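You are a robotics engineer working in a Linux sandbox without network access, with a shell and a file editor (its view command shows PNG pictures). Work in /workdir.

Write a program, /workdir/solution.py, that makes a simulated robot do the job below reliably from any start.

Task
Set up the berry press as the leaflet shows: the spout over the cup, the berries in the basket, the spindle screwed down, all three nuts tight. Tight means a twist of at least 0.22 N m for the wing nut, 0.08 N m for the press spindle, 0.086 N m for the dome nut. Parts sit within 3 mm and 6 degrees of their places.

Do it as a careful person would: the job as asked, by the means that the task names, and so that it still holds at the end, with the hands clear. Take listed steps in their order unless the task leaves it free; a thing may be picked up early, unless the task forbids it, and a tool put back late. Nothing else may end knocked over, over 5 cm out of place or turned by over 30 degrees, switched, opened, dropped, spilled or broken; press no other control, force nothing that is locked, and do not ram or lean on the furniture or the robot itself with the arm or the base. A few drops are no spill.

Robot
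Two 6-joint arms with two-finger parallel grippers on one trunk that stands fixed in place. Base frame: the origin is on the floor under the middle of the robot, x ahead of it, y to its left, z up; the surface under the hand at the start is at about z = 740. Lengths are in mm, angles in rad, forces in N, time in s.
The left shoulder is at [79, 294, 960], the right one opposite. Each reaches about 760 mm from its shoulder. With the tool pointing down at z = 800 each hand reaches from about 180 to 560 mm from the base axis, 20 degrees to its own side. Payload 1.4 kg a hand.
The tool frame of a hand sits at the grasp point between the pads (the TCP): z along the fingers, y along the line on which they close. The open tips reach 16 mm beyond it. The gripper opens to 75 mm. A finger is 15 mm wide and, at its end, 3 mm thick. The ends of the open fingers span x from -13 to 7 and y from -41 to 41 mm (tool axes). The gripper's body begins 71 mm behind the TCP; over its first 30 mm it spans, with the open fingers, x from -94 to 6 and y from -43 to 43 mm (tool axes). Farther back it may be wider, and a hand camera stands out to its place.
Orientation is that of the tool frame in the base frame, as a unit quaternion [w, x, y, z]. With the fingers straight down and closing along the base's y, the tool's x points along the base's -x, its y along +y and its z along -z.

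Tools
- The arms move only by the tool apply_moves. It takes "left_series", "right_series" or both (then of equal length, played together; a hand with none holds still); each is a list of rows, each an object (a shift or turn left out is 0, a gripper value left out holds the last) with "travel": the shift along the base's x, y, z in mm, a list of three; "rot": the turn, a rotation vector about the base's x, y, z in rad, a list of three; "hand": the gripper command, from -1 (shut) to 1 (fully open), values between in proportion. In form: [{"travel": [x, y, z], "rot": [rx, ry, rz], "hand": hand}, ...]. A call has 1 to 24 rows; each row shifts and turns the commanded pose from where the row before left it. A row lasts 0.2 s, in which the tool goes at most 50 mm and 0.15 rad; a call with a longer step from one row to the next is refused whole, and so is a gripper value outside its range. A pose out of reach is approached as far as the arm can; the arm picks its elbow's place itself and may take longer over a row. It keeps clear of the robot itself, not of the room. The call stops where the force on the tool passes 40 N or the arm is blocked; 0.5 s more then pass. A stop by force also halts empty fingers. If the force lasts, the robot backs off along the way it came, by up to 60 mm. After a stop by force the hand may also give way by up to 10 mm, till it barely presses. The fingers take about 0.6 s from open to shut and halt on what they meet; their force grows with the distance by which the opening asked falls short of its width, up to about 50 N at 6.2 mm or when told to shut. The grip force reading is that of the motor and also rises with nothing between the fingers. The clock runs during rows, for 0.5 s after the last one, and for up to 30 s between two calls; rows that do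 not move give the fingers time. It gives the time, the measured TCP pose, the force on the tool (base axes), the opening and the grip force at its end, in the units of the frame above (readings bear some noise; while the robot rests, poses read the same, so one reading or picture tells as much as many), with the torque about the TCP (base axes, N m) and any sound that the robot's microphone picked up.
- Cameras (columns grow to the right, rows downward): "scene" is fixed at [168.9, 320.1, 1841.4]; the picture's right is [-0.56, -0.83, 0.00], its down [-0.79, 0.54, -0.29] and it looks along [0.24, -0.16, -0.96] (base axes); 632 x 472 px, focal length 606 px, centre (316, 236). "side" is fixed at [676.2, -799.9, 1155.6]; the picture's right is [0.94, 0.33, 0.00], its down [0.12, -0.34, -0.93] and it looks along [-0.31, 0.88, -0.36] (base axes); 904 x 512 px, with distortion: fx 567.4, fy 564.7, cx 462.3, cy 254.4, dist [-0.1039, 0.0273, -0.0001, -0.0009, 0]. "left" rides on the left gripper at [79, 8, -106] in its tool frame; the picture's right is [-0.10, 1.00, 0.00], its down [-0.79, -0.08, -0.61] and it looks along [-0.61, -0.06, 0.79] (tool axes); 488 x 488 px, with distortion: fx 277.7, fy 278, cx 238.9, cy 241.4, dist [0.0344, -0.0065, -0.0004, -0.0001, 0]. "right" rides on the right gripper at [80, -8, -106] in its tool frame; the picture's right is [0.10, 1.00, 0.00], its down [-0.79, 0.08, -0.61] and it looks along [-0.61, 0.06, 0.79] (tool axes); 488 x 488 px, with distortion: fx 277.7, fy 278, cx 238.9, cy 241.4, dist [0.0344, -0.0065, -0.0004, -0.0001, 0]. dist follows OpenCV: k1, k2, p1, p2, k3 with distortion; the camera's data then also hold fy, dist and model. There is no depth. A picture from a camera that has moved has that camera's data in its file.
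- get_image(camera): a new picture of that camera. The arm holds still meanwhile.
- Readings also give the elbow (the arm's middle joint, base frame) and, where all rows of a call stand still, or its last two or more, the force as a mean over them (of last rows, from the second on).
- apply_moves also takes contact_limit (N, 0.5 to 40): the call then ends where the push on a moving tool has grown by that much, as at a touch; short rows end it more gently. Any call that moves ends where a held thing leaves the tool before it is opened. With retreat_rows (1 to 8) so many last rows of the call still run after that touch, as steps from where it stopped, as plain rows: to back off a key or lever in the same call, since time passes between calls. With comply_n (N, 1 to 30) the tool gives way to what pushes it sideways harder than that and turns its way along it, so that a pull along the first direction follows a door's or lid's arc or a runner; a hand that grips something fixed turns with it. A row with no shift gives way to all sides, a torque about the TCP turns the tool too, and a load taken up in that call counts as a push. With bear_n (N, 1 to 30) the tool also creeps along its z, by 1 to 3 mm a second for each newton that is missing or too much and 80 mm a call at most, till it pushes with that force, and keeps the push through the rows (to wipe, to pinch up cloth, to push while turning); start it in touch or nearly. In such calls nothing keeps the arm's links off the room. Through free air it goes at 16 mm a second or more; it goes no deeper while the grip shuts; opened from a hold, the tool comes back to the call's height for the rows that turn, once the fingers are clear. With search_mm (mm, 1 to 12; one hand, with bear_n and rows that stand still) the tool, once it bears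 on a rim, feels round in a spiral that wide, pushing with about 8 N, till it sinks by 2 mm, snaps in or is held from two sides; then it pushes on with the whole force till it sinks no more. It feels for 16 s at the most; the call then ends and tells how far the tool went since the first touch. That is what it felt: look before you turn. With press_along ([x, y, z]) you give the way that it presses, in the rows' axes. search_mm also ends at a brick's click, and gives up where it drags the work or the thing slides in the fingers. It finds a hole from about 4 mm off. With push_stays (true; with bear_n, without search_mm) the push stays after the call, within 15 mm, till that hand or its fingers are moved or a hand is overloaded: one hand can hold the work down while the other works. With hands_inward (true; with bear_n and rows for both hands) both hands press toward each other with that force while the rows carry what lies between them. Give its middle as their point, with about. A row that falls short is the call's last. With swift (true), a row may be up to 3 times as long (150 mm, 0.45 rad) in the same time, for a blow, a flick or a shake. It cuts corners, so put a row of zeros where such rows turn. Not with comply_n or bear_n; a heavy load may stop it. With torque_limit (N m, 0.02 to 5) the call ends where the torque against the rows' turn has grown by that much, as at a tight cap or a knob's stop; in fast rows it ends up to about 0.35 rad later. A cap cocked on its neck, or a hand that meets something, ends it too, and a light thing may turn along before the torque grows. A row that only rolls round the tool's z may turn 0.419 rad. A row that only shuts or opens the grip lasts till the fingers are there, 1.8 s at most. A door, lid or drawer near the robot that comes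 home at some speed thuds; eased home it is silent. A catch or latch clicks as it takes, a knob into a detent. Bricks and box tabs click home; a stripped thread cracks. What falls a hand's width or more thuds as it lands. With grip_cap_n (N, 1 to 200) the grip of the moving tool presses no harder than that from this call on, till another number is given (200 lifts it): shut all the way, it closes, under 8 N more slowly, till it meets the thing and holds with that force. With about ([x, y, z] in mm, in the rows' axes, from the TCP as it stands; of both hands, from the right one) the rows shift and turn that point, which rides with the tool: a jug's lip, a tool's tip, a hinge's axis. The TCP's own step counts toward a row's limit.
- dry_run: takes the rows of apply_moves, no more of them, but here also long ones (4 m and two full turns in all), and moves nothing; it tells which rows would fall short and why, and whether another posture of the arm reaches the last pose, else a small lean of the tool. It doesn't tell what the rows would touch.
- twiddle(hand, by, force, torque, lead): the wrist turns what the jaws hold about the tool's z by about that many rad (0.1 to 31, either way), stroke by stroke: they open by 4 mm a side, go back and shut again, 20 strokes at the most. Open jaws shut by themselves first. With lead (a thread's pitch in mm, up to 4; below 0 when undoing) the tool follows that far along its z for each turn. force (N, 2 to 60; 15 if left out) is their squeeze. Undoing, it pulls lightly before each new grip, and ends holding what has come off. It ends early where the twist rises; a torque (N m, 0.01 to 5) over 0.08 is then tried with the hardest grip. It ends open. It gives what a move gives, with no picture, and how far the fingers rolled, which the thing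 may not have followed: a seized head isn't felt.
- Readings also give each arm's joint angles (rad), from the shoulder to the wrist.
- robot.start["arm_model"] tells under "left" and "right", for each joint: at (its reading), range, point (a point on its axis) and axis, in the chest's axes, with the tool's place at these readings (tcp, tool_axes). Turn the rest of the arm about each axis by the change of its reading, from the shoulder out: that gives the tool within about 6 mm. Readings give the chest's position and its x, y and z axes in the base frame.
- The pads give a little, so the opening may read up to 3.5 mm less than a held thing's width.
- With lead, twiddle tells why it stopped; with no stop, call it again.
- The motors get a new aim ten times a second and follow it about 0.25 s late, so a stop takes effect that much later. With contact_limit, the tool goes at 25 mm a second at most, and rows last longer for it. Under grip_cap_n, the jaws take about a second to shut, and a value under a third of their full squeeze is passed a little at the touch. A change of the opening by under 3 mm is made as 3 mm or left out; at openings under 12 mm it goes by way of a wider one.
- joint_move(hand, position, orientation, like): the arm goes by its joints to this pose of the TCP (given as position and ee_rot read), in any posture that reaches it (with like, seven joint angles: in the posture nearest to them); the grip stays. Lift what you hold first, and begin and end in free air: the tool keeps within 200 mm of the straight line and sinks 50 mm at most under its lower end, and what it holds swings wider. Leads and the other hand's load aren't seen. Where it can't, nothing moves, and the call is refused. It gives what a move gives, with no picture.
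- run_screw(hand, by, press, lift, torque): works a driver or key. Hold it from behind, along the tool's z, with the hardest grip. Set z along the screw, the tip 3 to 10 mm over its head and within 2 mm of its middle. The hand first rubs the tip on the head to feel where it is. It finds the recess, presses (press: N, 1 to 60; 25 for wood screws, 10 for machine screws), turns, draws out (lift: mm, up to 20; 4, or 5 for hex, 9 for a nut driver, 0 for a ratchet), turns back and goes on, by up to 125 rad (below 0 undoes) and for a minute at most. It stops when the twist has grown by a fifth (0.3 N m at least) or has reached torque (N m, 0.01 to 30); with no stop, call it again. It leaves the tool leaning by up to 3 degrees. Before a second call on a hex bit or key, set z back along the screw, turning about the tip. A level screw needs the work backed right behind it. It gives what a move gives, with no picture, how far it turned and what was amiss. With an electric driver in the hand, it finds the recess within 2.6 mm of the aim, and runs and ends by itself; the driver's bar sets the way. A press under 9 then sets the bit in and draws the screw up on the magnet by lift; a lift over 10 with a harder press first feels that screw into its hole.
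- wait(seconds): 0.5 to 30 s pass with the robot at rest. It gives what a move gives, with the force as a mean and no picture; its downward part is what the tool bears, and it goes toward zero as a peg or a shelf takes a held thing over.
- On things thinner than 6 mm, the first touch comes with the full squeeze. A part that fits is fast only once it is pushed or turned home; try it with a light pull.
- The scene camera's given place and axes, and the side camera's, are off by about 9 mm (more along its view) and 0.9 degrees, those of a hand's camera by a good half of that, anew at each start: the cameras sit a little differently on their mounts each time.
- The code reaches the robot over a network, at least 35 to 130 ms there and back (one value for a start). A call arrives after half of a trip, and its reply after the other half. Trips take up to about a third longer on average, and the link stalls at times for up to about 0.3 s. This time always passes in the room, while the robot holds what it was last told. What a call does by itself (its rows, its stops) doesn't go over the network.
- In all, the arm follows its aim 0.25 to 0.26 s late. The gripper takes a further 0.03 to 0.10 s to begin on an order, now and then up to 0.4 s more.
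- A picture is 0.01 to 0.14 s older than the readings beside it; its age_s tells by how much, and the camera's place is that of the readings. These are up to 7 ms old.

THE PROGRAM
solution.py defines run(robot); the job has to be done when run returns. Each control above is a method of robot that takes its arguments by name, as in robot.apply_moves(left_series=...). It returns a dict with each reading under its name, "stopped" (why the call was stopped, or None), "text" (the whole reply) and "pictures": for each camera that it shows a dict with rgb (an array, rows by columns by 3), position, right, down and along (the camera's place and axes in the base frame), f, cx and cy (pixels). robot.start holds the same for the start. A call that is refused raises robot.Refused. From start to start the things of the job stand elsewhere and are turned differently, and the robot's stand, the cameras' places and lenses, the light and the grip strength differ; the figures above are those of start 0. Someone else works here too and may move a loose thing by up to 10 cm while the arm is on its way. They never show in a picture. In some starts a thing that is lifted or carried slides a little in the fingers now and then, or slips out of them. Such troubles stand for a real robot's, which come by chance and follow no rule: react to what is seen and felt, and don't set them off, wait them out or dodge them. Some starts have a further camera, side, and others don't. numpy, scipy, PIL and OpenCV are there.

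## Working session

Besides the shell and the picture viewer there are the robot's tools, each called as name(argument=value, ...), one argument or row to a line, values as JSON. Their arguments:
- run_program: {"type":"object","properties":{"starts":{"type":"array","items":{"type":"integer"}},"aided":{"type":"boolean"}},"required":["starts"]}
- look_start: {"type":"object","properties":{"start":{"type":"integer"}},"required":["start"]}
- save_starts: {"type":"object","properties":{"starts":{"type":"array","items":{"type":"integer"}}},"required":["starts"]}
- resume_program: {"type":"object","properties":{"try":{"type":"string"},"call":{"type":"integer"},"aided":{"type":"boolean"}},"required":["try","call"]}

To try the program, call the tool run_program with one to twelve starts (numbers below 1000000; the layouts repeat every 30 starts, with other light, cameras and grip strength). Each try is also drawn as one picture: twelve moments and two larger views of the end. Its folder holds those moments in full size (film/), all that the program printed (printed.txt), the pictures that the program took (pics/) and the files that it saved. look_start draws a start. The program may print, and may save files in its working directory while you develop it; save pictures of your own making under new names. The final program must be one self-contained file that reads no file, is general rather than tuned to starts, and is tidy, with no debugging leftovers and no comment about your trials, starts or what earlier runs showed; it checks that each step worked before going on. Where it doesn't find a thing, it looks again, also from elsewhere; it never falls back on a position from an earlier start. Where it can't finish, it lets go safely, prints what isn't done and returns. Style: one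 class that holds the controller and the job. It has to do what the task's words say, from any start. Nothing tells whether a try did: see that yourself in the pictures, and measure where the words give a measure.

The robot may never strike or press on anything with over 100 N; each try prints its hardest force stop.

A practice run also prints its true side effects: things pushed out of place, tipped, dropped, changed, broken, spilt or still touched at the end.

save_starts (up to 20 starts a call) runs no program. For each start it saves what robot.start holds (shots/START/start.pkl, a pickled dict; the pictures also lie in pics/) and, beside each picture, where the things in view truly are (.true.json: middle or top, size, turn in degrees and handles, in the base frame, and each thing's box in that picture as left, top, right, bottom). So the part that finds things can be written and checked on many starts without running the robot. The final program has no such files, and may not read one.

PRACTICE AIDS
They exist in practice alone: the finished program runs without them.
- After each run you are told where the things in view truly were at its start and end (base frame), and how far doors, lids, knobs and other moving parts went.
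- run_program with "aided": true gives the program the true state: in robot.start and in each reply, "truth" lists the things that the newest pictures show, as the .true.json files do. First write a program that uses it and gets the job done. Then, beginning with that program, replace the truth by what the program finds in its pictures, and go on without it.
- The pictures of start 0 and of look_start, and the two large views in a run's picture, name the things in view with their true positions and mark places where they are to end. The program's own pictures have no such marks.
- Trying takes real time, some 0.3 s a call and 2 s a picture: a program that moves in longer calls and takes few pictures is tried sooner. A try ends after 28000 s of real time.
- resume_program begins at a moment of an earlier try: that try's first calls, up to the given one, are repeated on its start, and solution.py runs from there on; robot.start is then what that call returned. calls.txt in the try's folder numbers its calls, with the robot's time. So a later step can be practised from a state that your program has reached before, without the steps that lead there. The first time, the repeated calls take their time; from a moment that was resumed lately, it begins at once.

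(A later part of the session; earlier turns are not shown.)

```bash
cd /workdir && cat src/p8_screw.py src/p9_drag.py
```

```text
    # ------------------------------------------------------------ screwing

    @staticmethod
    def arc(arm, T, centre, start, end, step=0.14):
        """Readings that turn the pose T about the upright through centre, from one angle to another."""
        angles = np.linspace(start, end, int(abs(end - start) / step) + 2)[1:]
        return [arm.solve(turned(T, centre, angle * UP)) for angle in angles]

    def swing(self, arm, part, T, centre):
        """The longest run of angles, as (low, high), through which the hand at T can turn about centre."""
        angles = np.arange(-120, 121, 5) * DEG + wrap(arm.bearing(centre) - yaw_of(T) - PI)
        tools = np.array([turned(T, centre, a * UP) for a in angles])
        able = np.minimum(arm.slack(tools), arm.slack(shifted(tools, 10 * UP))) > 0.035
        if able.any():
            able[able] = self.room(arm, arm.solve(tools[able]), part.grip.width + 20, [part], False) > 0
        runs = [run for run in np.split(np.arange(len(able)), np.flatnonzero(np.diff(able)) + 1) if able[run[0]]]
        return tuple(angles[max(runs, key=len)[[0, -1]]]) if runs else (0, 0)

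    def room_to_catch(self, arm, yaw):
        """The turn nearest to yaw from which the hand can screw its load on a little."""
        T = self.pose_of(self.frame) @ self.seat_for(arm.load) @ pose(rot_z(yaw), arm.load.step.release * UP)
        low, high = self.swing(arm, arm.load, T @ inv(arm.load_pose), T[:3, 3])
        return yaw + np.clip(0, low + CATCH, high)

    def stays_put(self, arm):
        """Whether the load stays where it is under a light pull."""
        before = arm.q
        self.follow(arm, [before] * 3, force=7 * UP)
        rise, give = arm.tool()[2, 3] - arm.tool(before)[2, 3], (arm.jacobian(before)[2] ** 2 / STIFFNESS).sum()
        dbg("   pull %.1f %.2f" % (rise, rise / give))
        stays = rise < 1.9 * give
        if stays:
            self.follow(arm, [before] * 3)
        return stays

    def catch_thread(self, arm):
        """Turns the load on a little. Returns whether it has taken on its thread."""
        self.follow(arm, self.arc(arm, arm.tool(), self.pose_of(arm.load)[:3, 3], 0, -CATCH, 0.1), force=-2.5 * UP)
        return self.stays_put(arm)

    def screwing_hold(self, part):
        """The arm and the hold that turn a part farthest in a stroke, and the angles of that stroke."""
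        options, T = [], self.pose_of(part)
        for arm, lean in product(self.arms, np.array([15, 10, 20, 5, 26, 33]) * DEG):
            tool = T @ pinch(THREADS[part.kind].grip * UP, 0, lean, 3)
            low, high = self.swing(arm, part, tool, T[:3, 3])
            options.append((min(high - low, 205 * DEG) - abs(lean - 15 * DEG), arm, tool, low, high))
        return max(options, key=lambda option: option[0])[1:]

    def regrip(self, arm, part, tool):
        """Grips a part on its thread with the tool at this pose, or above or below it where the opening shows a miss.

        Returns how much higher the grip is.
        """
        height = 0
        for _ in range(4):
            self.land(arm, shifted(tool, height * UP), tolerance=2.5)
            self.fingers(arm, 0)
            dbg("   regrip", arm.gap, height, self.robot.t)
            if part.grip.fits(arm.gap):
                return height
            height += 2.5 * np.sign(arm.gap - part.grip.width)
            self.fingers(arm, THREADS[part.kind].open)
        raise Trouble("the fingers missed the " + part.name)

    def stroke(self, arm, thread, hold, centre, start, end, push):
        """Turns the gripped part from one angle toward another. Returns the angle reached, and whether it's tight.

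        The twist that the robot reads holds its joints' friction too, so it has to be well above the one asked for.
        """
        angle, firm = start, 0
        while angle > end + 0.03:
            path = self.arc(arm, hold, centre, angle, end, 0.2)
            stopped = self.send(arm, self.commands(arm, path, -push * UP), torque_limit=0.07 + 0.5 * thread.tight, swift=True)
            angle = angle + wrap(yaw_of(arm.tool()) - yaw_of(hold) - angle + PI / 2) - PI / 2 if stopped else end
            dbg("   stroke %.0f %.0f" % (angle / DEG, end / DEG), self.twist(arm), stopped and stopped[:70], arm.tool()[2, 3] - hold[2, 3])
            if not stopped and self.twist(arm) < 0.17:
                break
            for step in range(16):
                self.follow(arm, self.arc(arm, hold, centre, angle, angle - 0.05, 0.03), force=-push * UP)
                angle -= 0.05
                dbg("      step", self.twist(arm))
                firm += self.twist(arm) > 1.3 * thread.tight + 0.13
                if firm > 3 or self.twist(arm) > thread.tight + 0.4:
                    return angle, True
                if not firm and (angle < end - 0.1 or step > 1 and self.twist(arm) < 0.13):
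                    break
        return angle, False

    def screw_down(self, part):
        """Turns a part that has taken on its thread, stroke by stroke, till it is tight on its seat."""
        thread, seat = THREADS[part.kind], self.seat_for(part)
        arm, hold, low, high = self.screwing_hold(part)
        dbg("SCREW", part.name, arm.name, "lean %.0f" % (lean_of(hold) / DEG - 180), low / DEG, high / DEG)
        if part.kind == "wing":
            low = (low + high - PI) / 2
        first = part.seat
        grasp = inv(self.pose_of(part)) @ hold
        yaw, angle = 0.0, None
        for stroke in range(int((first[2, 3] - seat[2, 3] + 5) / thread.pitch * 2 * PI / np.clip(high - low, 1, PI)) + 4):
            start = min(low + 0.15 + (yaw - low - 0.15) % PI, high) if part.kind == "wing" else high
            if angle is None:
                T = self.pose_of(self.frame) @ pose(first[:3, :3], part.seat[:3, 3])
                self.visit_press(arm, shifted(turned(T @ grasp, T[:3, 3], start * UP), 25 * UP), thread.open)
                frame = self.look_at_press(arm)[1]
            T = frame @ pose(first[:3, :3], part.seat[:3, 3])
            hold, centre = T @ grasp, T[:3, 3]
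            if angle is not None:
                self.follow(arm, self.arc(arm, shifted(hold, 4 * UP), centre, angle, start, 0.35), swift=True)
            error = self.regrip(arm, part, turned(hold, centre, start * UP)) * UP
            frame, hold = shifted(frame, error), shifted(hold, error)
            angle, tight = self.stroke(arm, thread, hold, centre, start, low, 2 * (stroke < 2))
            yaw = angle
            z = max(part.seat[2, 3] - (start - angle) / (2 * PI) * thread.pitch, seat[2, 3])
            part.seat = pose(first[:3, :3] @ rot_z(yaw), (*seat[:2, 3], z))
            self.fingers(arm, thread.open)
            if arm.calls > 8:
                self.resync(arm)
            if tight:
                self.rise(arm, 35)
                dbg("   count", z - seat[2, 3])
                if min(z - seat[2, 3], self.inspect(part, arm)[2]) < 2:
                    part.seat = pose(first[:3, :3] @ rot_z(yaw), seat[:3, 3])
                    return
                angle = None
        self.rise(arm, 35)
        part.caught = self.inspect(part, arm)[2] < part.step.release - 2
        raise Trouble("the %s does not get tight" % part.name)

    # ------------------------------------------------------------ moving the frame

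    @staticmethod
    def beam_points(spots):
        """The posts and the press axis of a frame at each of these spots, as complex numbers."""
        return (spots[..., :2] @ (1, 1j))[..., None] + np.exp(1j * spots[..., 2:]) * (-POST_X, 0, POST_X)

    def overreach(self, spots):
        """How far a frame at each of these spots stands beyond where the hands can screw on it."""
        distances = np.min([np.abs(self.beam_points(spots) - complex(*arm.base[:2])) for arm in self.arms], 0)
        return (distances - (437, 475, 437)).max(-1)

    def crowding(self, part, spots):
        """How much too near a frame at each of these spots stands to a part, or to the nearer arm's way there."""
        here = complex(*part.spot[:2])
        base = min((complex(*arm.base[:2]) for arm in self.arms), key=lambda base: abs(here - base))
        points = (self.beam_points(spots) - here) * abs(base - here) / (base - here)
        aside = np.abs(points - np.clip(points.real, 0, max(abs(base - here) - 330, 0)))
        return np.maximum(135 - np.abs(points), 75 - aside).max(-1)

    @staticmethod
    def towed(spot, post, heading, length):
        """The spots of a frame whose post at this x is drawn so far this way: it follows like a trailer."""
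        hitch = np.array([post, 15.0])
        bend = wrap(spot[2] + np.arctan2(hitch[1], hitch[0]) - heading)
        yaw = spot[2] - bend + 2 * np.arctan(np.tan(bend / 2) * np.exp(-length / 170))
        x = spot[0] + post * (np.cos(spot[2]) - np.cos(yaw)) + length * np.cos(heading)
        y = spot[1] + post * (np.sin(spot[2]) - np.sin(yaw)) + length * np.sin(heading)
        return np.where(np.abs(bend)[..., None] < 115 * DEG, np.stack([x, y, yaw], -1), np.nan)

    @staticmethod
    def post_hold(arm, point):
        return pinch(np.array([point[0], point[1], TABLE + 108]), arm.bearing(point), 40 * DEG, 9)

    def plan_pulls(self, measure):
        """The cheapest series of pulls that makes a measure of the frame's spot negative, and the parts in its way."""
        loose = [part for part in self.standing([self.frame]) if part.seat is None]
        outlines = [part.footprint(self.pose_of(part)) for part in loose]
        rims, firsts = np.vstack(outlines) @ (1, 1j), np.cumsum([0, *map(len, outlines[:-1])])
        efforts = np.array([self.take_cost(part) for part in loose])
        prices = np.clip(efforts - 3, 3, 1e3)
        plate, feet = np.array(BASE_PLATE), np.array([80, -80, 40j, -55j])
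        headings, lengths = np.meshgrid(np.arange(0, 2 * PI, 12 * DEG), np.arange(0, 261, 20.0), indexing="ij")
        beam, best = [(0.0, self.frame.spot, np.zeros(len(loose), bool), [])], (np.inf,)
        for _ in range(3):
            options = []
            for (cost, spot, cleared, pulls), post in product(beam, (-POST_X, POST_X)):
                spots = self.towed(spot, post, headings, lengths)
                middle, turn = spots[..., :2] @ (1, 1j), np.exp(1j * spots[..., 2])
                gaps = np.minimum.reduceat(outside(plate, planar((rims - middle[..., None]) * turn[..., None].conj())), firsts, -1)
                struck = cleared | np.logical_or.accumulate(gaps < np.minimum(gaps[:, :1] - 2, 8 + lengths[..., None] / 10), 1)
                brink = outside(self.area, planar(middle[..., None] + turn[..., None] * feet)).max(-1)
                rear = (middle[..., None] + turn[..., None] * (plate @ (1, 1j))).real.min(-1) - STAND[0]
                able = (brink < np.maximum(brink[:, :1], -2)) & (rear > np.minimum(rear[:, :1] - 1, 45))
                able[:, 0] = True
                shortfall = measure(spots)
                costs = cost + 1.5 + lengths / 80 + (struck & ~cleared) @ prices
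                for arm in self.arms:
                    way = np.abs(middle + turn * post - complex(*arm.base[:2]))
                    within = np.logical_and.accumulate(able & (way > 260) & (way < 615), 1) & (lengths > 30)
                    hopes = np.where(within, costs + np.maximum(shortfall + 25, 0) / 12, np.inf)
                    for i, k in enumerate(hopes.argmin(1)):
                        pull = Pull(arm, post, headings[i, k], lengths[i, k], spots[i, :k + 1])
                        options.append((hopes[i, k], shortfall[i, k], costs[i, k], spots[i, k], struck[i, k], pulls + [pull]))
            beam = []
            for hope, shortfall, *state in sorted(options, key=lambda option: option[0]):
                if hope > 500 or len(beam) == 25:
                    break
                if self.can_pull(state[3][-1]):
                    beam.append(state)
                    if shortfall < -8 and hope < best[0]:
                        best = hope, state[3], [part for part, hit in zip(loose, state[2]) if hit]
        if len(best) == 1:
            return [], []
        spot, self.frame.spot = self.frame.spot, best[1][-1].spots[-1]
        blocked = [part for part, effort in zip(loose, efforts) if self.take_cost(part) > max(effort + 1, AWKWARD)]
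        self.frame.spot = spot
        return best[1], best[2] + blocked

    def can_pull(self, pull):
        """Whether the hand and the arm have room at both ends of a pull, and for the commands that run ahead of it."""
        for spot in pull.spots[[0, -1]]:
            frame = flat(*spot)
            tool = self.post_hold(pull.arm, apply(frame, (pull.post, 0, 0)))
            seated = [part for part in self.standing() if part.seat is not None]
            extra = [(self.frame, frame)] + [(part, frame @ part.seat) for part in seated]
            balls = np.vstack([moved_balls(tool, hand_balls(40)), pull.arm.chain(pull.arm.solve(tool))[1]])
            if pull.arm.slack(tool) < 0.05 or self.clearance(balls, [self.frame, *seated], extra).min() < 4:
                return False
        return (ROBOT.distance(balls[:, :3] + 70 * rot_z(pull.heading)[:, 0]) > balls[:, 3]).all()

    def draw(self, pull):
        """Takes the frame by a post, eases its weight and draws it along."""
        arm, way, length = pull.arm, rot_z(pull.heading)[:, 0], min(pull.length, 140)
        self.visit_press(arm, shifted(self.post_hold(arm, apply(self.pose_of(self.frame), (pull.post, 0, 0))), 50 * UP), 44)
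        post = apply(self.look_at_press(arm)[1], (pull.post, 0, 0))
        start = self.post_hold(arm, post)
        self.land(arm, start, self.straight(arm, arm.tool(), shifted(start, 14 * UP), 15), 4)
        self.fingers(arm, 0)
        force, done, stopped = 10 * UP, 0.0, None
        while not stopped and 9 < arm.gap < 18 and done < length - 6 and norm(force[:2]) < 24:
            goal = self.post_hold(arm, post + min(done + 15, length + 4) * way)
            stopped = self.lean_on(arm, arm.solve(goal), force)
            miss = offset(goal, arm.tool())[:3] * (1, 1, 0)
            force = force + 0.12 * miss + 0.18 * (miss @ way) * way
            done = offset(self.post_hold(arm, post + done * way), arm.tool())[:3] @ -way + done
            dbg("   draw %.0f" % done, force, miss, self.force(arm))
        for _ in range(2):
            self.lean_on(arm, arm.q, 0)
        self.fingers(arm, 44)
        self.frame.spot = self.towed(self.frame.spot, pull.post, pull.heading, done)
        self.unsettle(self.frame, 12, 0.15)
        self.rise(arm, 50)
        self.look_at_press(arm)
        if done < 15:
            raise Trouble("the frame does not follow")

    def lean_on(self, arm, q, force):
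        """Eases the commands over to those that hold the readings q with this force. Returns why it stopped, if it did."""
        return self.send(arm, np.linspace(arm.inverse(arm.command), q + arm.push(q, force), 4)[1:])

    def move_frame(self, measure):
        """Draws the frame till a measure of its spot is negative, if there is a way; what lies in that is set aside."""
        for _ in range(16):
            pulls, in_way = self.plan_pulls(measure) if measure(self.frame.spot) > 0 else ([], [])
            if not pulls:
                return
            dbg("PULLS", self.frame.spot, [(p.arm.name, p.post, round(p.heading / DEG), p.length) for p in pulls], [p.name for p in in_way])
            if in_way:
                rim = self.frame.footprint(pose()) * 1.3 @ (1, 1j)
                self.set_aside(in_way[0], [planar(pull.spots[:, :2] @ [[1], [1j]] + np.exp(1j * pull.spots[:, 2:]) * rim).reshape(-1, 2)
                                           for pull in pulls])
            else:
                self.draw(pulls[0])
        raise Trouble("the frame does not get where it is needed")
```

```bash
cd /workdir && cat dev/hooks.py dev/t_f.py dev/t_x.py dev/build.py dev/replay.py tmp/ed.py
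```

```text
import sys, pickle, time, os, traceback
ORDER = list(STEPS)
np.set_printoptions(precision=2, suppress=True, linewidth=200)
sys.stdout = open('out.txt', 'w', buffering=1)
NAMES = {'berry press frame': 'frame', 'enamel juice cup': 'cup', 'spouted juice pan': 'pan', 'grooved drain disc': 'disc',
         'perforated press basket': 'basket', 'muslin berry parcel': 'berries', 'pressing plate': 'plate', 'press yoke': 'yoke',
         'cross handle': 'handle', 'wing nut': 'wing', 'press spindle': 'spindle', 'dome nut': 'dome', 'spindle holder': 'holder', 'leaflet': 'leaflet'}
def truth_spots(things):
    out = {}
    for t in things:
        k = NAMES.get(t['name'], t['name']); c = np.array(t['centre']); R = rot_z(t['yaw'] * DEG)
        if k == 'wing': k = 'wing 2' if 'wing 1' in out else 'wing 1'
        p = c + R @ [0, {'frame': 34, 'pan': 16}.get(k, 0), 0]
        out[k] = np.array([p[0], p[1], (t['yaw'] - 90 * (k == 'spindle')) * DEG])
    return out
class Counting:
    def __init__(s, robot): s.r = robot; s.n = 0; s.start = robot.start; s.Refused = robot.Refused; s.log = []; s.truth = robot.start.get('truth'); s.t = 0
    def __getattr__(s, k):
        f = getattr(s.r, k)
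        def g(**kw):
            r = f(**kw); s.n += 1
            if 'truth' in r and r['truth']: s.truth = r['truth']
            s.t = r.get('time_s', s.t)
            with open('calls.pkl', 'ab') as fh: pickle.dump((s.n, k, kw, {a: b for a, b in r.items() if a != 'pictures'}), fh)
            if r.get('stopped'): print('   !! call', s.n, k, 'stopped:', r['stopped'])
            snd = [l for l in r.get('text', '').split('\n') if 'sound' in l or 'heard' in l]
            if snd: print('   !! call', s.n, snd)
            return r
        return g
def overlay(view, items, name, sc=2):
    im = cv2.resize(view.rgb[:, :, ::-1], None, fx=sc, fy=sc, interpolation=cv2.INTER_CUBIC)
    for px, col in zip(items, [(0, 255, 0), (255, 255, 0), (255, 0, 255), (0, 255, 255)] * 5):
        for u, v in px:
            cv2.circle(im, (int(((u + .5) * sc - .5) * 16), int(((v + .5) * sc - .5) * 16)), 9, col, -1, cv2.LINE_AA, 4)
    os.makedirs('ov', exist_ok=True); cv2.imwrite('ov/%s.jpg' % name, im, [1, 88])
def show(x): return np.r_[x[:3], np.array(x[3:]) / DEG].round(2)
def _true_rel(j, part, T):
    if not j.robot.truth or part.spot is not None: return ''
    th = [t for t in j.robot.truth if NAMES.get(t['name']) == part.kind]; F = truth_spots(j.robot.truth).get('frame')
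    if not th or F is None or getattr(j, '_seen', None) is None: return ''
    mid = {'pan': (0, -16, 10)}.get(part.kind, (0, 0, part.points[:, 2].max() / 2))
    mine = apply(inv(j._seen) @ T, mid); t = min(th, key=lambda t: norm(apply(inv(flat(*F)), t['centre']) - mine))
    return 'ERR %s tilt %s' % (j._seen[:3, :3] @ (mine - apply(inv(flat(F[0], F[1], F[2] + wrap(yaw_of(j._seen) - F[2]).clip(-0.009, 0.009))), t['centre'])), t['tilt'])
_lap = BerryPress.look_at_press
def _lap2(j, arm, name=None):
    j._seen = None; v, j._seen = _lap(j, arm, name); return v, j._seen
BerryPress.look_at_press = _lap2
def _note(j, view, part, T, others, share, x, chi):
    if not hasattr(view, 'tag'): view.tag = '%04d' % j.robot.n; view.items = []
    view.items.append(view.samples(part.solids, T, others)[1]); overlay(view, view.items, view.tag)
    print('   see', view.tag, part.name, 'share %.2f chi %.1f' % (share, chi), show(x), _true_rel(j, part, T))
    os.makedirs('fits', exist_ok=True)
    with open('fits/%s.pkl' % view.tag, 'ab') as f:
        pickle.dump(dict(part=part.name, T=T, cam=view.T, share=share, tools=[(a.name, a.tool(), a.gap, a.load and a.load.name) for a in j.arms],
                         others={p.name: j.pose_of(p) for p in j.parts.values()}, seated=[p.name for p in j.parts.values() if p.seat is not None]), f)
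BerryPress.note = _note
def save_state(j, name, **extra):
    d = {k: v for k, v in vars(j).items() if not callable(v) and k not in ('robot', 'reply', 'parts', 'arms', 'left', 'right', 'frame')}
    parts = {k: {a: v for a, v in vars(p).items() if a not in ('solids', 'grip', 'grips', 'cloud', 'grasps', 'size', 'points', 'step', 'enough', 'alike', 'top', 'radius', 'tint', 'weight', 'centre')} for k, p in j.parts.items()}
    class P(pickle.Pickler):
        def persistent_id(s, o): return o.name if isinstance(o, (Arm, Part)) else [(p.name, p.grips.index(o) if o in p.grips else 0) for p in j.parts.values() if o in p.grips or p.name == 'dome'][0] if isinstance(o, Grip) else None
    os.makedirs('ck', exist_ok=True)
    with open('ck/%s.pkl' % name, 'wb') as f: P(f).dump((d, [dict(vars(a)) for a in j.arms], parts, extra, j.robot.n))
    print('CHECKPOINT', name, 'call', j.robot.n, 't', j.robot.t)
def load_state(j, run, name):
    import glob
    class U(pickle.Unpickler):
        def persistent_load(s, k): return j.parts[k[0]].grips[k[1]] if isinstance(k, tuple) else j.left if k == 'left' else j.right if k == 'right' else j.parts[k]
    d, arms, parts, extra, n = U(open(sorted(glob.glob('/workdir/runs/%s*/ck/%s.pkl' % (run, name)))[0], 'rb')).load()
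    vars(j).update(d); j.robot.n = n
    for a, v in zip(j.arms, arms): vars(a).update(v)
    if 'yoke' not in parts or ('yoke_solids' in globals() and parts['yoke']['seat'] is not None and name not in ('x',) and ('_done' in name and ORDER.index(name[:-5]) >= ORDER.index('yoke') or any(parts[k]['seat'] is not None for k in ('wing 1',)))):
        j.frame.solids = SOLIDS['frame'] + yoke_solids(SHOULDER); j.parts.pop('yoke', None); parts.pop('yoke', None)
    for k, v in parts.items(): vars(j.parts[k]).update({a: b for a, b in v.items() if a != 'grip'})
    return extra
def true_of(j, *names, cam='scene'):
    j.robot.get_image(camera=cam)
    for t in j.robot.truth:
        if NAMES.get(t['name']) in names: print('   TRUE', {k: v for k, v in t.items() if k not in ('box', 'size')})
def dbg(*a):
    if a and a[0] == 'DONE': save_state(a[2], a[1] + '_done'); print('cpu %.0f' % time.process_time())
    else: print(*a)

def run(robot):
    robot = Counting(robot); j = BerryPress(robot)
    _survey = j.survey
    def survey():
        _survey(); save_state(j, 'survey')
        print('SPOTS', {p.name: (None if p.spot is None else p.spot.round(1).tolist(), round(p.trust, 1)) for p in j.parts.values()})
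    j.survey = survey
    try:
        j.work()
    except Exception:
        print('CRASH', traceback.format_exc())
    print('END t', robot.t, 'cpu', time.process_time(), 'calls', robot.n)

def run(robot):
    robot = Counting(robot)
    ft = globals()['find_table']; globals()['find_table'] = lambda v: (0, 0, 0)
    robot.start = dict(robot.start); robot.start['pictures'] = pickle.load(open('/workdir/shots/25/start.pkl', 'rb'))['pictures']
    j = BerryPress(robot); load_state(j, '050_start115', 'survey'); j.read(robot.start); arm = j.left
    def status(r): print(r['time_s'], r['left_position'], r['left_joint angles'], r['left_contact_force'], r['left_elbow'], r.get('stopped'))
    def pic():
        v = j.look(arm); p = arm.picture; F = j.pose_of(j.frame)
        H, S = j.expect(arm, j.frame); d = np.zeros(len(j.covariance)); d[arm.slot] = ERROR_SPREAD ** 2
        T, _, sh = v.hunt(j.frame.solids, F, F, S + H * d @ H.T, [])
        print('  PIC', np.round(p['position'], 1), p.get('age_s'), 'share %.2f' % sh, show(offset(T, F)), arm.q)
    status(robot.start); pic()
    for i in range(4):
        status(j.read(robot.wait(seconds=0.5)))
    pic()
    status(j.read(robot.wait(seconds=3))); pic()
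    for d in ([-4, 0, 0], [-4, 0, 0], [-4, 0, 0], [-8, 0, 0], [-8, 0, 0], [-15, 0, 0], [15, 0, 0], [8, 0, 0], [8, 0, 0], [4, 0, 0], [4, 0, 0], [4, 0, 0]):
        status(j.read(robot.apply_moves(left_series=[{'travel': d}, {'travel': [0, 0, 0]}, {'travel': [0, 0, 0]}]))); pic()
import glob,sys
src=''.join(open(f).read() for f in sorted(glob.glob('/workdir/src/p*.py')))
open('/workdir/dev/core.py','w').write(src)
if len(sys.argv)>1 and sys.argv[1]=='final':
    open('/workdir/solution.py','w').write(src)
elif len(sys.argv)>1:
    open('/workdir/solution.py','w').write(src+'\n'+open('/workdir/dev/hooks.py').read()+'\n'+open(sys.argv[1]).read())
# exec this. replay(run, ck, until) -> j in the state just after call `until` (old=True: the run's own code, then state moved into the current code)
import sys,os,json,glob,pickle,io,contextlib,numpy as np,cv2
exec(open('/workdir/tmp/cl.py').read())
class Stop(BaseException): pass
class Refused(Exception): pass
def loadpic(f):
    d=json.load(open(f[:-4]+'.json')); d['rgb']=cv2.imread(f)[:,:,::-1].copy(); return d
class Fake:
    Refused=Refused
    def __init__(s,run):
        s.d=glob.glob('/workdir/runs/%s*'%run)[0]; s.C={c[0]:c for c in calls(s.d.split('/')[-1])}; s.n=0; s.until=1e9; s.t=0; s.truth=None
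        st=int(s.d.split('start')[-1]); s.start=pickle.load(open('/workdir/shots/%d/start.pkl'%(st%30),'rb'))
        g=[n for n,c in s.C.items() if c[1]=='get_image']
        p=sorted([x for x in glob.glob(s.d+'/pics/*.png') if not os.path.basename(x).startswith('000')],key=lambda x:int(os.path.basename(x).split('_')[0]))
        s.pics=dict(zip(g[::-1],p[::-1]))
    def reply(s,n):
        _,k,kw,r=s.C[n]; r=dict(r)
        if k=='get_image': r['pictures']={kw['camera']:loadpic(s.pics[n])}
        if r.get('truth'): s.truth=r['truth']
        s.t=r.get('time_s',s.t); return r
    def __getattr__(s,k):
        def g(**kw):
            if s.n>=s.until: raise Stop()
            if s.C[s.n+1][1]!=k:
                if k=='joint_move': raise Refused()
                raise RuntimeError('diverged at %d: %s vs %s'%(s.n+1,k,s.C[s.n+1][1]))
            s.n+=1; return s.reply(s.n)
        return g
def module(src):
    src=src.replace("sys.stdout = open('out.txt', 'w', buffering=1)","").replace("BerryPress.note = _note","")
    M={'__name__':'m'}; exec(compile(src,'m','exec'),M); M['dbg']=lambda *a: print(*a) if a[0]!='DONE' else None; return M
def current():
    return module(''.join(open(f).read() for f in sorted(glob.glob('/workdir/src/p*.py')))+open('/workdir/dev/hooks.py').read())
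def state(M,run,ck,fake=None):
    r=fake or Fake(run); ft=M['find_table']; M['find_table']=lambda v:(0,0,0); j=M['BerryPress'](r); M['find_table']=ft
    M['load_state'](j,run,ck); n=r.n
    while r.C[n][1]=='get_image': n-=1
    j.reply=r.reply(n); return j
def replay(run,ck,until,name=None,quiet=True):
    """stops when the code asks for call until+1; saves checkpoint `name` (default c<until>)"""
    r=Fake(run); M=module(open(r.d+'/solution.py').read()); j=state(M,run,ck,r); r.until=until
    todo=list(M['STEPS']); todo=todo[todo.index(ck[:-5])+1:] if ck!='survey' else todo
    with contextlib.redirect_stdout(io.StringIO() if quiet else sys.stdout):
        try:
            for p in todo: j.persist(j.mount,j.parts[p])
        except Stop: pass
        here=os.getcwd(); os.chdir(r.d); M['save_state'](j,name or 'c%d'%until); os.chdir(here)
def at(M,run,call):
    """current code, in the state just after `call` of the run"""
    d=glob.glob('/workdir/runs/%s*'%run)[0]
    if not os.path.exists(d+'/ck/c%d.pkl'%call):
        cks=[(int(l.split(' call ')[1].split()[0]),l[11:].split(' call')[0]) for l in open(d+'/out.txt') if l.startswith('CHECKPOINT')]
        replay(run,max(c for c in cks if c[0]<=call)[1],call)
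    return state(M,run,'c%d'%call)
def draw(view,items,f='/workdir/tmp/a.jpg',sc=2):
    im=cv2.resize(view.rgb[:,:,::-1],None,fx=sc,fy=sc,interpolation=cv2.INTER_CUBIC)
    for px,col in zip(items,[(0,255,0),(255,255,0),(255,0,255),(0,255,255)]*5):
        for u,v in px: cv2.circle(im,(int(((u+.5)*sc-.5)*16),int(((v+.5)*sc-.5)*16)),10,col,-1,cv2.LINE_AA,4)
    if f: cv2.imwrite(f,im,[1,88])
    return im
import re,glob,os
os.chdir('/workdir')
def path(p): return p if '/' in p else glob.glob('/workdir/src/%s*.py'%p)[0]
def sub(p,a,b,n=1):
    p=path(p); s=open(p).read(); assert s.count(a)>=1,(p,a); open(p,'w').write(s.replace(a,b) if n==0 else s.replace(a,b,n))
def between(p,a,b,new):
    p=path(p); s=open(p).read(); assert a in s,(p,a); i=s.index(a); assert not b or b in s[i:],(p,b); k=s.index(b,i) if b else len(s); open(p,'w').write(s[:i]+new+s[k:])
```

```bash
cd /workdir && cat dev/log.py dev/ends.py; python3 dev/log.py 052 | head -80; python3 dev/ends.py 052 | head -60
```

```text
# log.py RUNNO: key lines of each start
import sys,glob,re
for run in sorted(glob.glob('/workdir/runs/%s*'%sys.argv[1])):
    print('==',run.split('/')[-1]); n=0; last=''; L=open(run+'/out.txt').read().split('\n'); done=[]
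    for i,l in enumerate(L):
        if l.startswith('CHECKPOINT'): last=l.split(' call')[0][11:].replace('_done',''); continue
        if re.match(r'Trouble|CRASH|Not done|The |END|LOST|ASIDE|   SLID|   fell|\w*Error|  File.*solution',l) or ('!!' in l and 'torque grew' not in l):
            print('  [%s] %d: %s'%(last,i+1,re.sub(r'; the commanded.*|stopped in row \d+ |apply_moves stopped: ','',l.strip())[:170]))
# ends.py RUNPATTERN...: final true offsets from the frame's axis (aided runs)
exec(open('/workdir/dev/replay.py').read())
M=current(); globals().update({k:v for k,v in M.items() if k not in ('Fake','Refused','__name__')})
def rel(truth):
    F=[t for t in truth if NAMES.get(t['name'])=='frame']
    if not F: return {}
    F=F[0]; back=inv(flat(*truth_spots([F])['frame'])); out={}
    for t in truth:
        k=NAMES.get(t['name']); p=np.array(t['centre'],float)
        if k=='pan': p=p+rot_z(t['yaw']*DEG)@(0,16,0)
        p=apply(back,p)
        if k=='cup': p[1]-=RING_Y
        if k in ('cup','pan','disc','basket','berries','plate','yoke','spindle') and norm(p[:2])<15: out[k]=(p,wrap((t['yaw']-F['yaw'])*DEG,PI if k=='yoke' else 2*PI)/DEG)
    return out
if __name__=='__main__':
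  for pat in sys.argv[1:]:
    for d in sorted(glob.glob('/workdir/runs/%s*'%pat)):
        if 'The press is set up' not in open(d+'/out.txt').read(): continue
        last={}
        for c in calls(d.split('/')[-1]):
            if c[3].get('truth'): last.update(rel(c[3]['truth']))
        print(d.split('/')[-1],' '.join('%s(%4.1f %4.1f)%s'%(k[:3],*last[k][0][:2],'%+4.1f'%last[k][1] if k=='pan' else '') for k in ('cup','pan','disc','basket','berries','plate','yoke') if k in last))
== 052_start126
  [survey] 94: SLID [  0.4  -12.02   0.57   0.57  -1.57   0.  ]
  [survey] 120: SLID [-0.1   2.42  5.71  4.38 -1.82 -0.1 ]
  [survey] 151: Trouble: the cup does not go in
  [survey] 154: SLID [-8.21  8.25 -3.72  2.22  4.16 -0.22]
  [dome] 688: The press is set up.
  [dome] 689: END t 1377.7 cpu 126.098399588 calls 702
== 052_start127
  [wing 2] 471: SLID [ 1.57  0.99 -3.04 -1.16 -0.3  -0.02]
  [dome] 606: The press is set up.
  [dome] 607: END t 1178.9 cpu 130.179093468 calls 594
== 052_start128
  [cup] 117: SLID [ 0.85  1.21  0.62  0.06 -2.19  0.05]
  [wing 2] 466: Trouble: the fingers missed the spindle
  [wing 2] 487: !! call 420 (right hand): the held thing left the tool
  [wing 2] 488: Trouble: the right arm was stopped: (right hand): the held thing left the tool
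  [wing 2] 489: LOST spindle [548.15  -5.79 806.98]
  [wing 2] 515: SLID [ 11.35  16.71  -6.08  15.11 -10.58  -0.  ]
  [wing 2] 566: SLID [-1.95 -2.78 -6.13 -2.74  1.61  0.03]
  [wing 2] 598: Trouble: the spindle does not go in
  [dome] 749: The press is set up.
  [dome] 750: END t 1464.5 cpu 165.146392988 calls 705
== 052_start129
  [dome] 600: The press is set up.
  [dome] 601: END t 1187.7 cpu 121.595081899 calls 613
== 052_start130
  [survey] 92: ASIDE yoke right [ 320. -150.  740.]
  [survey] 103: ASIDE handle right [290. -30. 740.]
  [survey] 188: SLID [-3.81  1.12  7.94  0.78 -0.5   0.  ]
  [survey] 259: Trouble: the cup does not go in
  [pan] 348: SLID [ 6.51  0.72 -7.65  0.21 -0.31  0.  ]
  [basket] 435: SLID [-2.36 -0.55  7.13  0.72 -0.79 -0.  ]
  [basket] 450: Trouble: the fingers do not let go of the berries
  [basket] 451: LOST berries [ 433.97 -268.59  855.21]
  [plate] 591: Trouble: the yoke does not go in
  [plate] 699: Trouble: the yoke does not go in
  [wing 2] 873: !! call 813 (right hand): the held thing left the tool
  [wing 2] 874: Trouble: the right arm was stopped: (right hand): the held thing left the tool
  [wing 2] 875: LOST spindle [469.01  15.54 781.22]
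  [dome] 1064: The press is set up.
  [dome] 1065: END t 2026.5 cpu 302.283939963 calls 1011
== 052_start131
  [cup] 136: SLID [-4.59 -2.18 -4.39 -0.1   2.3  -0.02]
  [cup] 155: Trouble: the pan does not sit right
  [handle] 647: SLID [ 1.44  7.06 -5.2  -1.57  0.68  0.02]
  [dome] 707: The press is set up.
  [dome] 708: END t 1396.1 cpu 153.916358682 calls 691
== 052_start132
  [pan] 158: ASIDE berries left [530. 480. 740.]
  [wing 2] 567: SLID [ 3.71  0.96 -2.93  0.28  0.23 -0.  ]
  [dome] 727: The press is set up.
  [dome] 728: END t 1434.8 cpu 158.471595837 calls 736
== 052_start133
  [berries] 241: SLID [ 5.85  5.57  0.06 -0.2   0.03 -0.  ]
  [plate] 355: SLID [ 0.42  0.55  1.1   2.05 -1.27 -0.13]
  [plate] 418: Trouble: the yoke does not go in
  [dome] 766: The press is set up.
  [dome] 767: END t 1510.4 cpu 175.315768196 calls 746
== 052_start134
  [disc] 186: !! call 96 (left hand): the held thing left the tool
  [disc] 187: Trouble: the left arm was stopped: (left hand): the held thing left the tool
  [disc] 188: LOST basket [675.34 481.58 816.53]
  [disc] 223: SLID [-0.36  2.61 -7.61  2.03  0.17 -0.  ]
  [wing 2] 582: SLID [ 3.32  0.69 -2.11  0.35 -1.35  0.  ]
  [dome] 732: The press is set up.
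  [dome] 733: END t 1321.7 cpu 168.76042273 calls 683
== 052_start144
  [dome] 651: The press is set up.
  [dome] 652: END t 1251.6 cpu 130.86967367 calls 660
== 052_start145
  [survey] 90: ASIDE basket left [290.  60. 740.]
  [survey] 101: ASIDE handle left [ 260. -120.  740.]
  [cup] 210: !! call 176 (left hand): the held thing left the tool
  [cup] 211: Trouble: the left arm was stopped: (left hand): the held thing left the tool
  [cup] 212: LOST pan [403.24 472.79 808.21]
  [pan] 270: Trouble: the left arm was stopped: out of reach
  [berries] 364: SLID [ 4.59  0.57 -3.17 -0.11 -0.89  0.  ]
  [wing 2] 560: Trouble: the right arm was stopped: out of reach
  [wing 2] 572: SLID [  2.21  -7.24 -17.28 -12.12  -0.95   0.07]
  [wing 2] 585: SLID [ 5.95 -1.01 -2.19 -0.51 -2.48  0.01]
052_start126 cup( 1.3 -0.3) pan( 0.8  0.4)+0.0 dis( 1.6 -0.4) bas( 1.6 -0.4) ber(-1.5 -0.5) pla( 0.7 -0.8) yok( 1.3  0.5)
052_start127 cup(-1.0 -0.3) pan(-0.1  0.0)+1.0 dis( 0.1  0.7) bas( 0.1  0.7) ber(-0.1  2.9) pla(-1.2  1.0) yok(-0.4  1.5)
052_start128 cup(-1.6 -1.6) pan( 0.1 -1.0)+3.0 dis( 0.0 -0.9) bas( 0.4 -1.8) ber( 2.7  0.4) pla(-0.9 -1.3) yok( 0.0 -0.9)
052_start129 cup(-0.6 -0.4) pan(-0.0  0.3)+2.0 dis(-1.4  0.6) bas(-0.8  1.5) ber(-1.0 -0.7) pla(-0.8  1.5) yok( 0.4 -0.4)
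052_start130 cup(-0.1  1.5) pan(-1.6  1.2)+2.0 dis(-1.4  1.5) bas(-2.4  1.3) ber(-3.8  3.0) pla(-2.6  2.3) yok(-1.2  0.5)
052_start131 cup( 1.5  0.0) pan( 1.6 -0.4)-1.0 dis( 1.9 -0.8) bas( 2.5 -1.5) ber( 0.4 -3.6) pla( 3.3 -0.9) yok( 0.5  0.7)
052_start132 cup( 2.7  0.2) pan( 0.8  1.2)+4.0 dis( 0.7  0.4) bas( 0.7  0.4) ber( 0.7 -1.8) pla( 0.7  0.4) yok(-1.1 -0.9)
052_start133 cup( 0.8 -1.9) pan(-1.4 -0.3)+0.0 dis(-2.1 -0.5) bas(-3.1 -0.9) ber(-1.3  3.0) pla(-3.4  0.0) yok( 0.1 -0.8)
052_start134 cup( 1.2  0.7) pan( 1.5  0.3)-2.0 dis( 1.8 -0.1) bas( 3.2 -0.2) ber( 0.9 -3.6) pla( 1.8 -0.1) yok( 1.1  0.6)
052_start144 cup(-1.4 -0.4) pan(-1.0  0.0)+1.0 dis(-1.2 -0.2) bas(-2.1  0.1) ber( 0.5 -1.7) pla(-1.2 -0.2) yok(-0.9  0.8)
052_start145 cup( 1.0 -0.7) pan( 1.2  0.6)+0.0 dis( 1.9  0.9) bas( 1.1  1.6) ber( 2.6  1.7) pla( 1.1  1.6) yok( 0.5  0.8)
```

```bash
cd /workdir && grep -n "spindle" runs/052_start128/out.txt | head -60; grep -n "Trouble" runs/052_start128/out.txt
```

```text
17:   find spindle 1.3 spindle  [677.01 -13.37]
34:LOOK right [ 308.91 -356.69 1075.58] 80.6 {'holder': np.float64(1.2), 'leaflet': 3.0, 'cup': np.float64(1.3), 'pan': 1.5, 'disc': np.float64(0.8), 'basket': np.float64(1.4), 'berries': np.float64(1.4), 'plate': np.float64(1.1), 'yoke': 1.5, 'wing 1': np.float64(1.1), 'wing 2': 0.0, 'spindle': np.float64(1.3), 'handle': np.float64(1.0), 'dome': np.float64(1.1)}
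54:   find spindle 1.9 spindle same [674.76  -0.33]
55:   see 0028 spindle share 0.59 chi 0.2 [-4.38 -6.76 -0.95 -0.06  0.09 -0.3 ] 
57:LOOK left [268.25 223.58 951.5 ] 100.4 {'leaflet': 3.0, 'cup': np.float64(1.8), 'pan': 1.5, 'disc': np.float64(1.2), 'basket': np.float64(1.4), 'berries': np.float64(1.4), 'wing 1': np.float64(2.8), 'spindle': np.float64(3.2)}
68:LOOK right [ 363.05 -223.1   946.82] 118.4 {'leaflet': 3.0, 'wing 1': np.float64(2.8), 'spindle': np.float64(3.2)}
76:   find spindle 3.6 spindle same [677.07   4.93]
77:   see 0034 spindle share 0.62 chi 0.9 [ 1.37  3.35 -0.73 -0.04  0.08  0.96] 
81:SPOTS {'frame': ([459.2, 47.2, 0.4], np.float64(29.9)), 'holder': ([543.5, -157.8, -0.0], np.float64(9.8)), 'leaflet': ([826.3, 277.1, -1.6], 3.0), 'cup': ([376.9, 493.3, 0.0], np.float64(7.0)), 'pan': ([539.9, 263.5, 0.1], np.float64(6.4)), 'disc': ([419.7, 354.9, -0.0], np.float64(6.3)), 'basket': ([660.6, 286.0, 0.0], np.float64(5.3)), 'berries': ([542.8, 450.3, 0.0], np.float64(5.3)), 'plate': ([438.3, -247.0, 0.0], np.float64(5.8)), 'yoke': ([757.9, -142.8, -0.2], np.float64(9.3)), 'wing 1': ([630.8, -297.2, 0.0], np.float64(7.9)), 'wing 2': ([474.6, -308.3, 0.0], np.float64(4.8)), 'spindle': ([677.8, 41.4, 1.6], np.float64(6.8)), 'handle': ([543.3, -426.3, 0.0], np.float64(5.0)), 'dome': ([342.3, -275.4, -0.0], np.float64(6.2))}
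460:PLAN spindle left [ 410.  -217.   746.5] lean 48 48 [ 1.01  0.95  1.45 -0.06  1.92  0.35] 834.0
462:   see 0401 spindle share 0.60 chi 0.1 [-0.2   0.17 -0.62  0.05  0.07  0.04] 
466:Trouble: the fingers missed the spindle
472:   find spindle 1.2 spindle  [550.57 -19.88]
473:LOOK right [329.4  -71.06 975.95] 874.0 {'spindle': np.float64(1.2)}
476:   find spindle 4.2 spindle same [549.29  -1.09]
477:   see 0414 spindle share 0.48 chi 0.6 [-1.83 18.67 -0.22 -0.01  0.02  1.13] 
481:PLAN spindle right [ 458.5  -242.04  746.5 ] lean 25 25 [0.29 0.5  2.08 0.12 1.72 0.23] 874.0
483:   see 0416 spindle share 0.53 chi 0.2 [-0.27 -0.15  0.71  0.05 -0.12  0.12] 
489:LOST spindle [548.15  -5.79 806.98]
495:   find spindle 0.5 spindle  [547.12 -57.39]
496:LOOK right [ 407.83 -164.64 1000.58] 922.2 {'spindle': np.float64(0.5)}
501:   find spindle 4.8 spindle same [550.76 -34.99]
502:   see 0435 spindle share 0.48 chi 0.0 [-0.1  -0.32 -0.21 -0.01  0.04 -0.21] 
504:PLAN spindle left last lean 30 -52 [ 0.92  0.67  1.42  1.32  2.43 -1.21] 922.2
506:   see 0439 spindle share 0.54 chi 0.7 [-6.34  0.59  0.78 -0.06 -0.11  0.89] 
513:   see 0446 spindle share 0.51 chi 0.0 [ 0.01 -0.18 -0.16 -0.69  0.53 -0.  ] ERR [ 0.67 -0.29  1.47] tilt 2
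514:   see 0446 spindle share 0.70 chi 0.0 [ 0.14  0.41 -0.24  0.28 -0.38 -0.  ] ERR [ 4.96  6.56 -6.33] tilt 2
518:   see 0448 spindle share 0.70 chi 0.0 [-0.06  0.12 -0.1   0.17  0.05  0.  ] ERR [ 4.06  4.98 -8.19] tilt 19
519:   see 0448 spindle share 0.70 chi 0.0 [-0.13  0.07  0.38  0.12  0.06 -0.  ] ERR [  4.     4.96 -10.12] tilt 19
523:   see 0451 spindle share 0.65 chi 0.0 [-0.11 -0.14 -0.08 -0.34  0.14 -0.  ] ERR [ 2.82  4.26 -8.79] tilt 21
524:   see 0451 spindle share 0.67 chi 0.0 [-0.27 -0.41 -0.03 -0.56  0.23 -0.  ] ERR [ 2.72  4.13 -9.95] tilt 21
529:   see 0458 spindle share 0.60 chi 0.0 [-0.09 -0.11 -0.09 -0.39  0.12  0.  ] ERR [ 2.64  5.28 -9.2 ] tilt 21
530:   see 0458 spindle share 0.62 chi 0.0 [-0.19 -0.16  0.07 -0.29  0.12 -0.  ] ERR [  2.54   5.17 -11.45] tilt 21
535:   see 0463 spindle share 0.60 chi 0.0 [ 0.16  0.29 -0.15  0.18 -0.07 -0.  ] ERR [ 3.45  5.68 -9.29] tilt 22
536:   see 0463 spindle share 0.62 chi 0.0 [ 0.26  0.48  0.01  0.41 -0.37  0.  ] ERR [  3.36   5.72 -11.53] tilt 22
541:   see 0470 spindle share 0.56 chi 0.0 [-0.17 -0.23 -0.22 -0.07  0.22 -0.  ] ERR [ 3.6   4.81 -6.14] tilt 21
542:   see 0470 spindle share 0.67 chi 0.0 [-0.21 -0.35 -0.79 -0.35 -0.14  0.  ] ERR [ 3.33  4.88 -9.1 ] tilt 21
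547:   see 0475 spindle share 0.55 chi 0.0 [ 0.09  0.26 -0.06 -0.22 -0.08  0.  ] ERR [ 3.45  4.87 -5.77] tilt 20
548:   see 0475 spindle share 0.65 chi 0.0 [-0.08 -0.13 -0.52 -0.31 -0.21 -0.  ] ERR [ 3.19  4.53 -8.63] tilt 20
552:   see 0480 spindle share 0.56 chi 0.0 [-0.23 -0.29 -0.21 -0.1   0.25  0.  ] ERR [ 3.43  5.4  -6.09] tilt 21
553:   see 0480 spindle share 0.67 chi 0.0 [-0.11 -0.21 -0.62 -0.34 -0.16 -0.  ] ERR [ 3.28  5.63 -8.9 ] tilt 21
558:   see 0485 spindle share 0.53 chi 0.0 [-0.24 -0.41 -0.24 -0.09  0.18 -0.  ] ERR [ 2.71  4.96 -4.5 ] tilt 19
559:   see 0485 spindle share 0.69 chi 0.0 [-0.08  0.27  0.19  0.13  0.08  0.  ] ERR [  2.01   4.34 -11.44] tilt 19
564:   see 0490 spindle share 0.51 chi 0.0 [ 0.28  0.55 -0.08  0.13 -0.22  0.  ] ERR [ 3.56  5.95 -4.17] tilt 20
565:   see 0490 spindle share 0.70 chi 0.0 [-0.08 -0.01 -0.03 -0.25 -0.07  0.  ] ERR [  2.51   4.48 -10.3 ] tilt 20
571:   see 0497 spindle share 0.69 chi 0.0 [-0.09 -0.03 -0.02 -0.08 -0.    0.  ] ERR [  2.79   5.05 -10.94] tilt 18
572:   see 0497 spindle share 0.68 chi 0.0 [-0.13 -0.05  0.31 -0.11  0.02  0.  ] ERR [  2.77   5.05 -11.82] tilt 18
577:   see 0502 spindle share 0.68 chi 0.0 [-0.08 -0.04 -0.04 -0.02  0.1  -0.  ] ERR [  1.87   4.52 -11.01] tilt 18
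578:   see 0502 spindle share 0.68 chi 0.0 [-0.13 -0.04  0.11 -0.02  0.14 -0.  ] ERR [  1.85   4.51 -12.07] tilt 18
582:   see 0507 spindle share 0.66 chi 0.0 [-0.05  0.02 -0.07  0.08  0.23 -0.  ] ERR [  2.81   5.2  -11.12] tilt 18
583:   see 0507 spindle share 0.66 chi 0.0 [-0.05  0.16 -0.08  0.25  0.25  0.  ] ERR [  2.83   5.22 -12.33] tilt 18
588:   see 0514 spindle share 0.68 chi 0.0 [-0.07 -0.01 -0.08 -0.05 -0.04 -0.  ] ERR [  2.7    4.88 -11.11] tilt 18
589:   see 0514 spindle share 0.68 chi 0.0 [-0.02  0.04 -0.02  0.   -0.12 -0.  ] ERR [  2.69   4.89 -12.25] tilt 18
594:   see 0519 spindle share 0.72 chi 0.0 [-0.09  0.08 -0.07  0.08  0.2  -0.  ] ERR [  2.4    5.23 -11.23] tilt 18
595:   see 0519 spindle share 0.72 chi 0.0 [-0.16  0.01 -0.04 -0.01  0.25 -0.  ] ERR [  2.36   5.23 -12.4 ] tilt 18
598:Trouble: the spindle does not go in
599:   see 0525 spindle share 0.64 chi 0.0 [ 0.57 -0.3  -0.01 -0.15 -0.14 -0.  ] ERR [  7.75  -4.24 -10.97] tilt 99
600:   see 0525 spindle share 0.61 chi 0.0 [-0.57  0.35  0.54 -0.18 -0.12 -0.  ] ERR [ 10.76  -6.01 -11.62] tilt 99
602:PLAN spindle left last lean 48 -34 [0.2  0.27 1.82 0.85 1.   1.93] 1114.3
604:   see 0534 spindle share 0.54 chi 2.0 [-7.13  2.18 -1.98  0.02  0.31 -2.16] 
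466:Trouble: the fingers missed the spindle
488:Trouble: the right arm was stopped: stopped in row 5 (right hand): the held thing left the tool; the commanded pose is now the measured one
598:Trouble: the spindle does not go in
```

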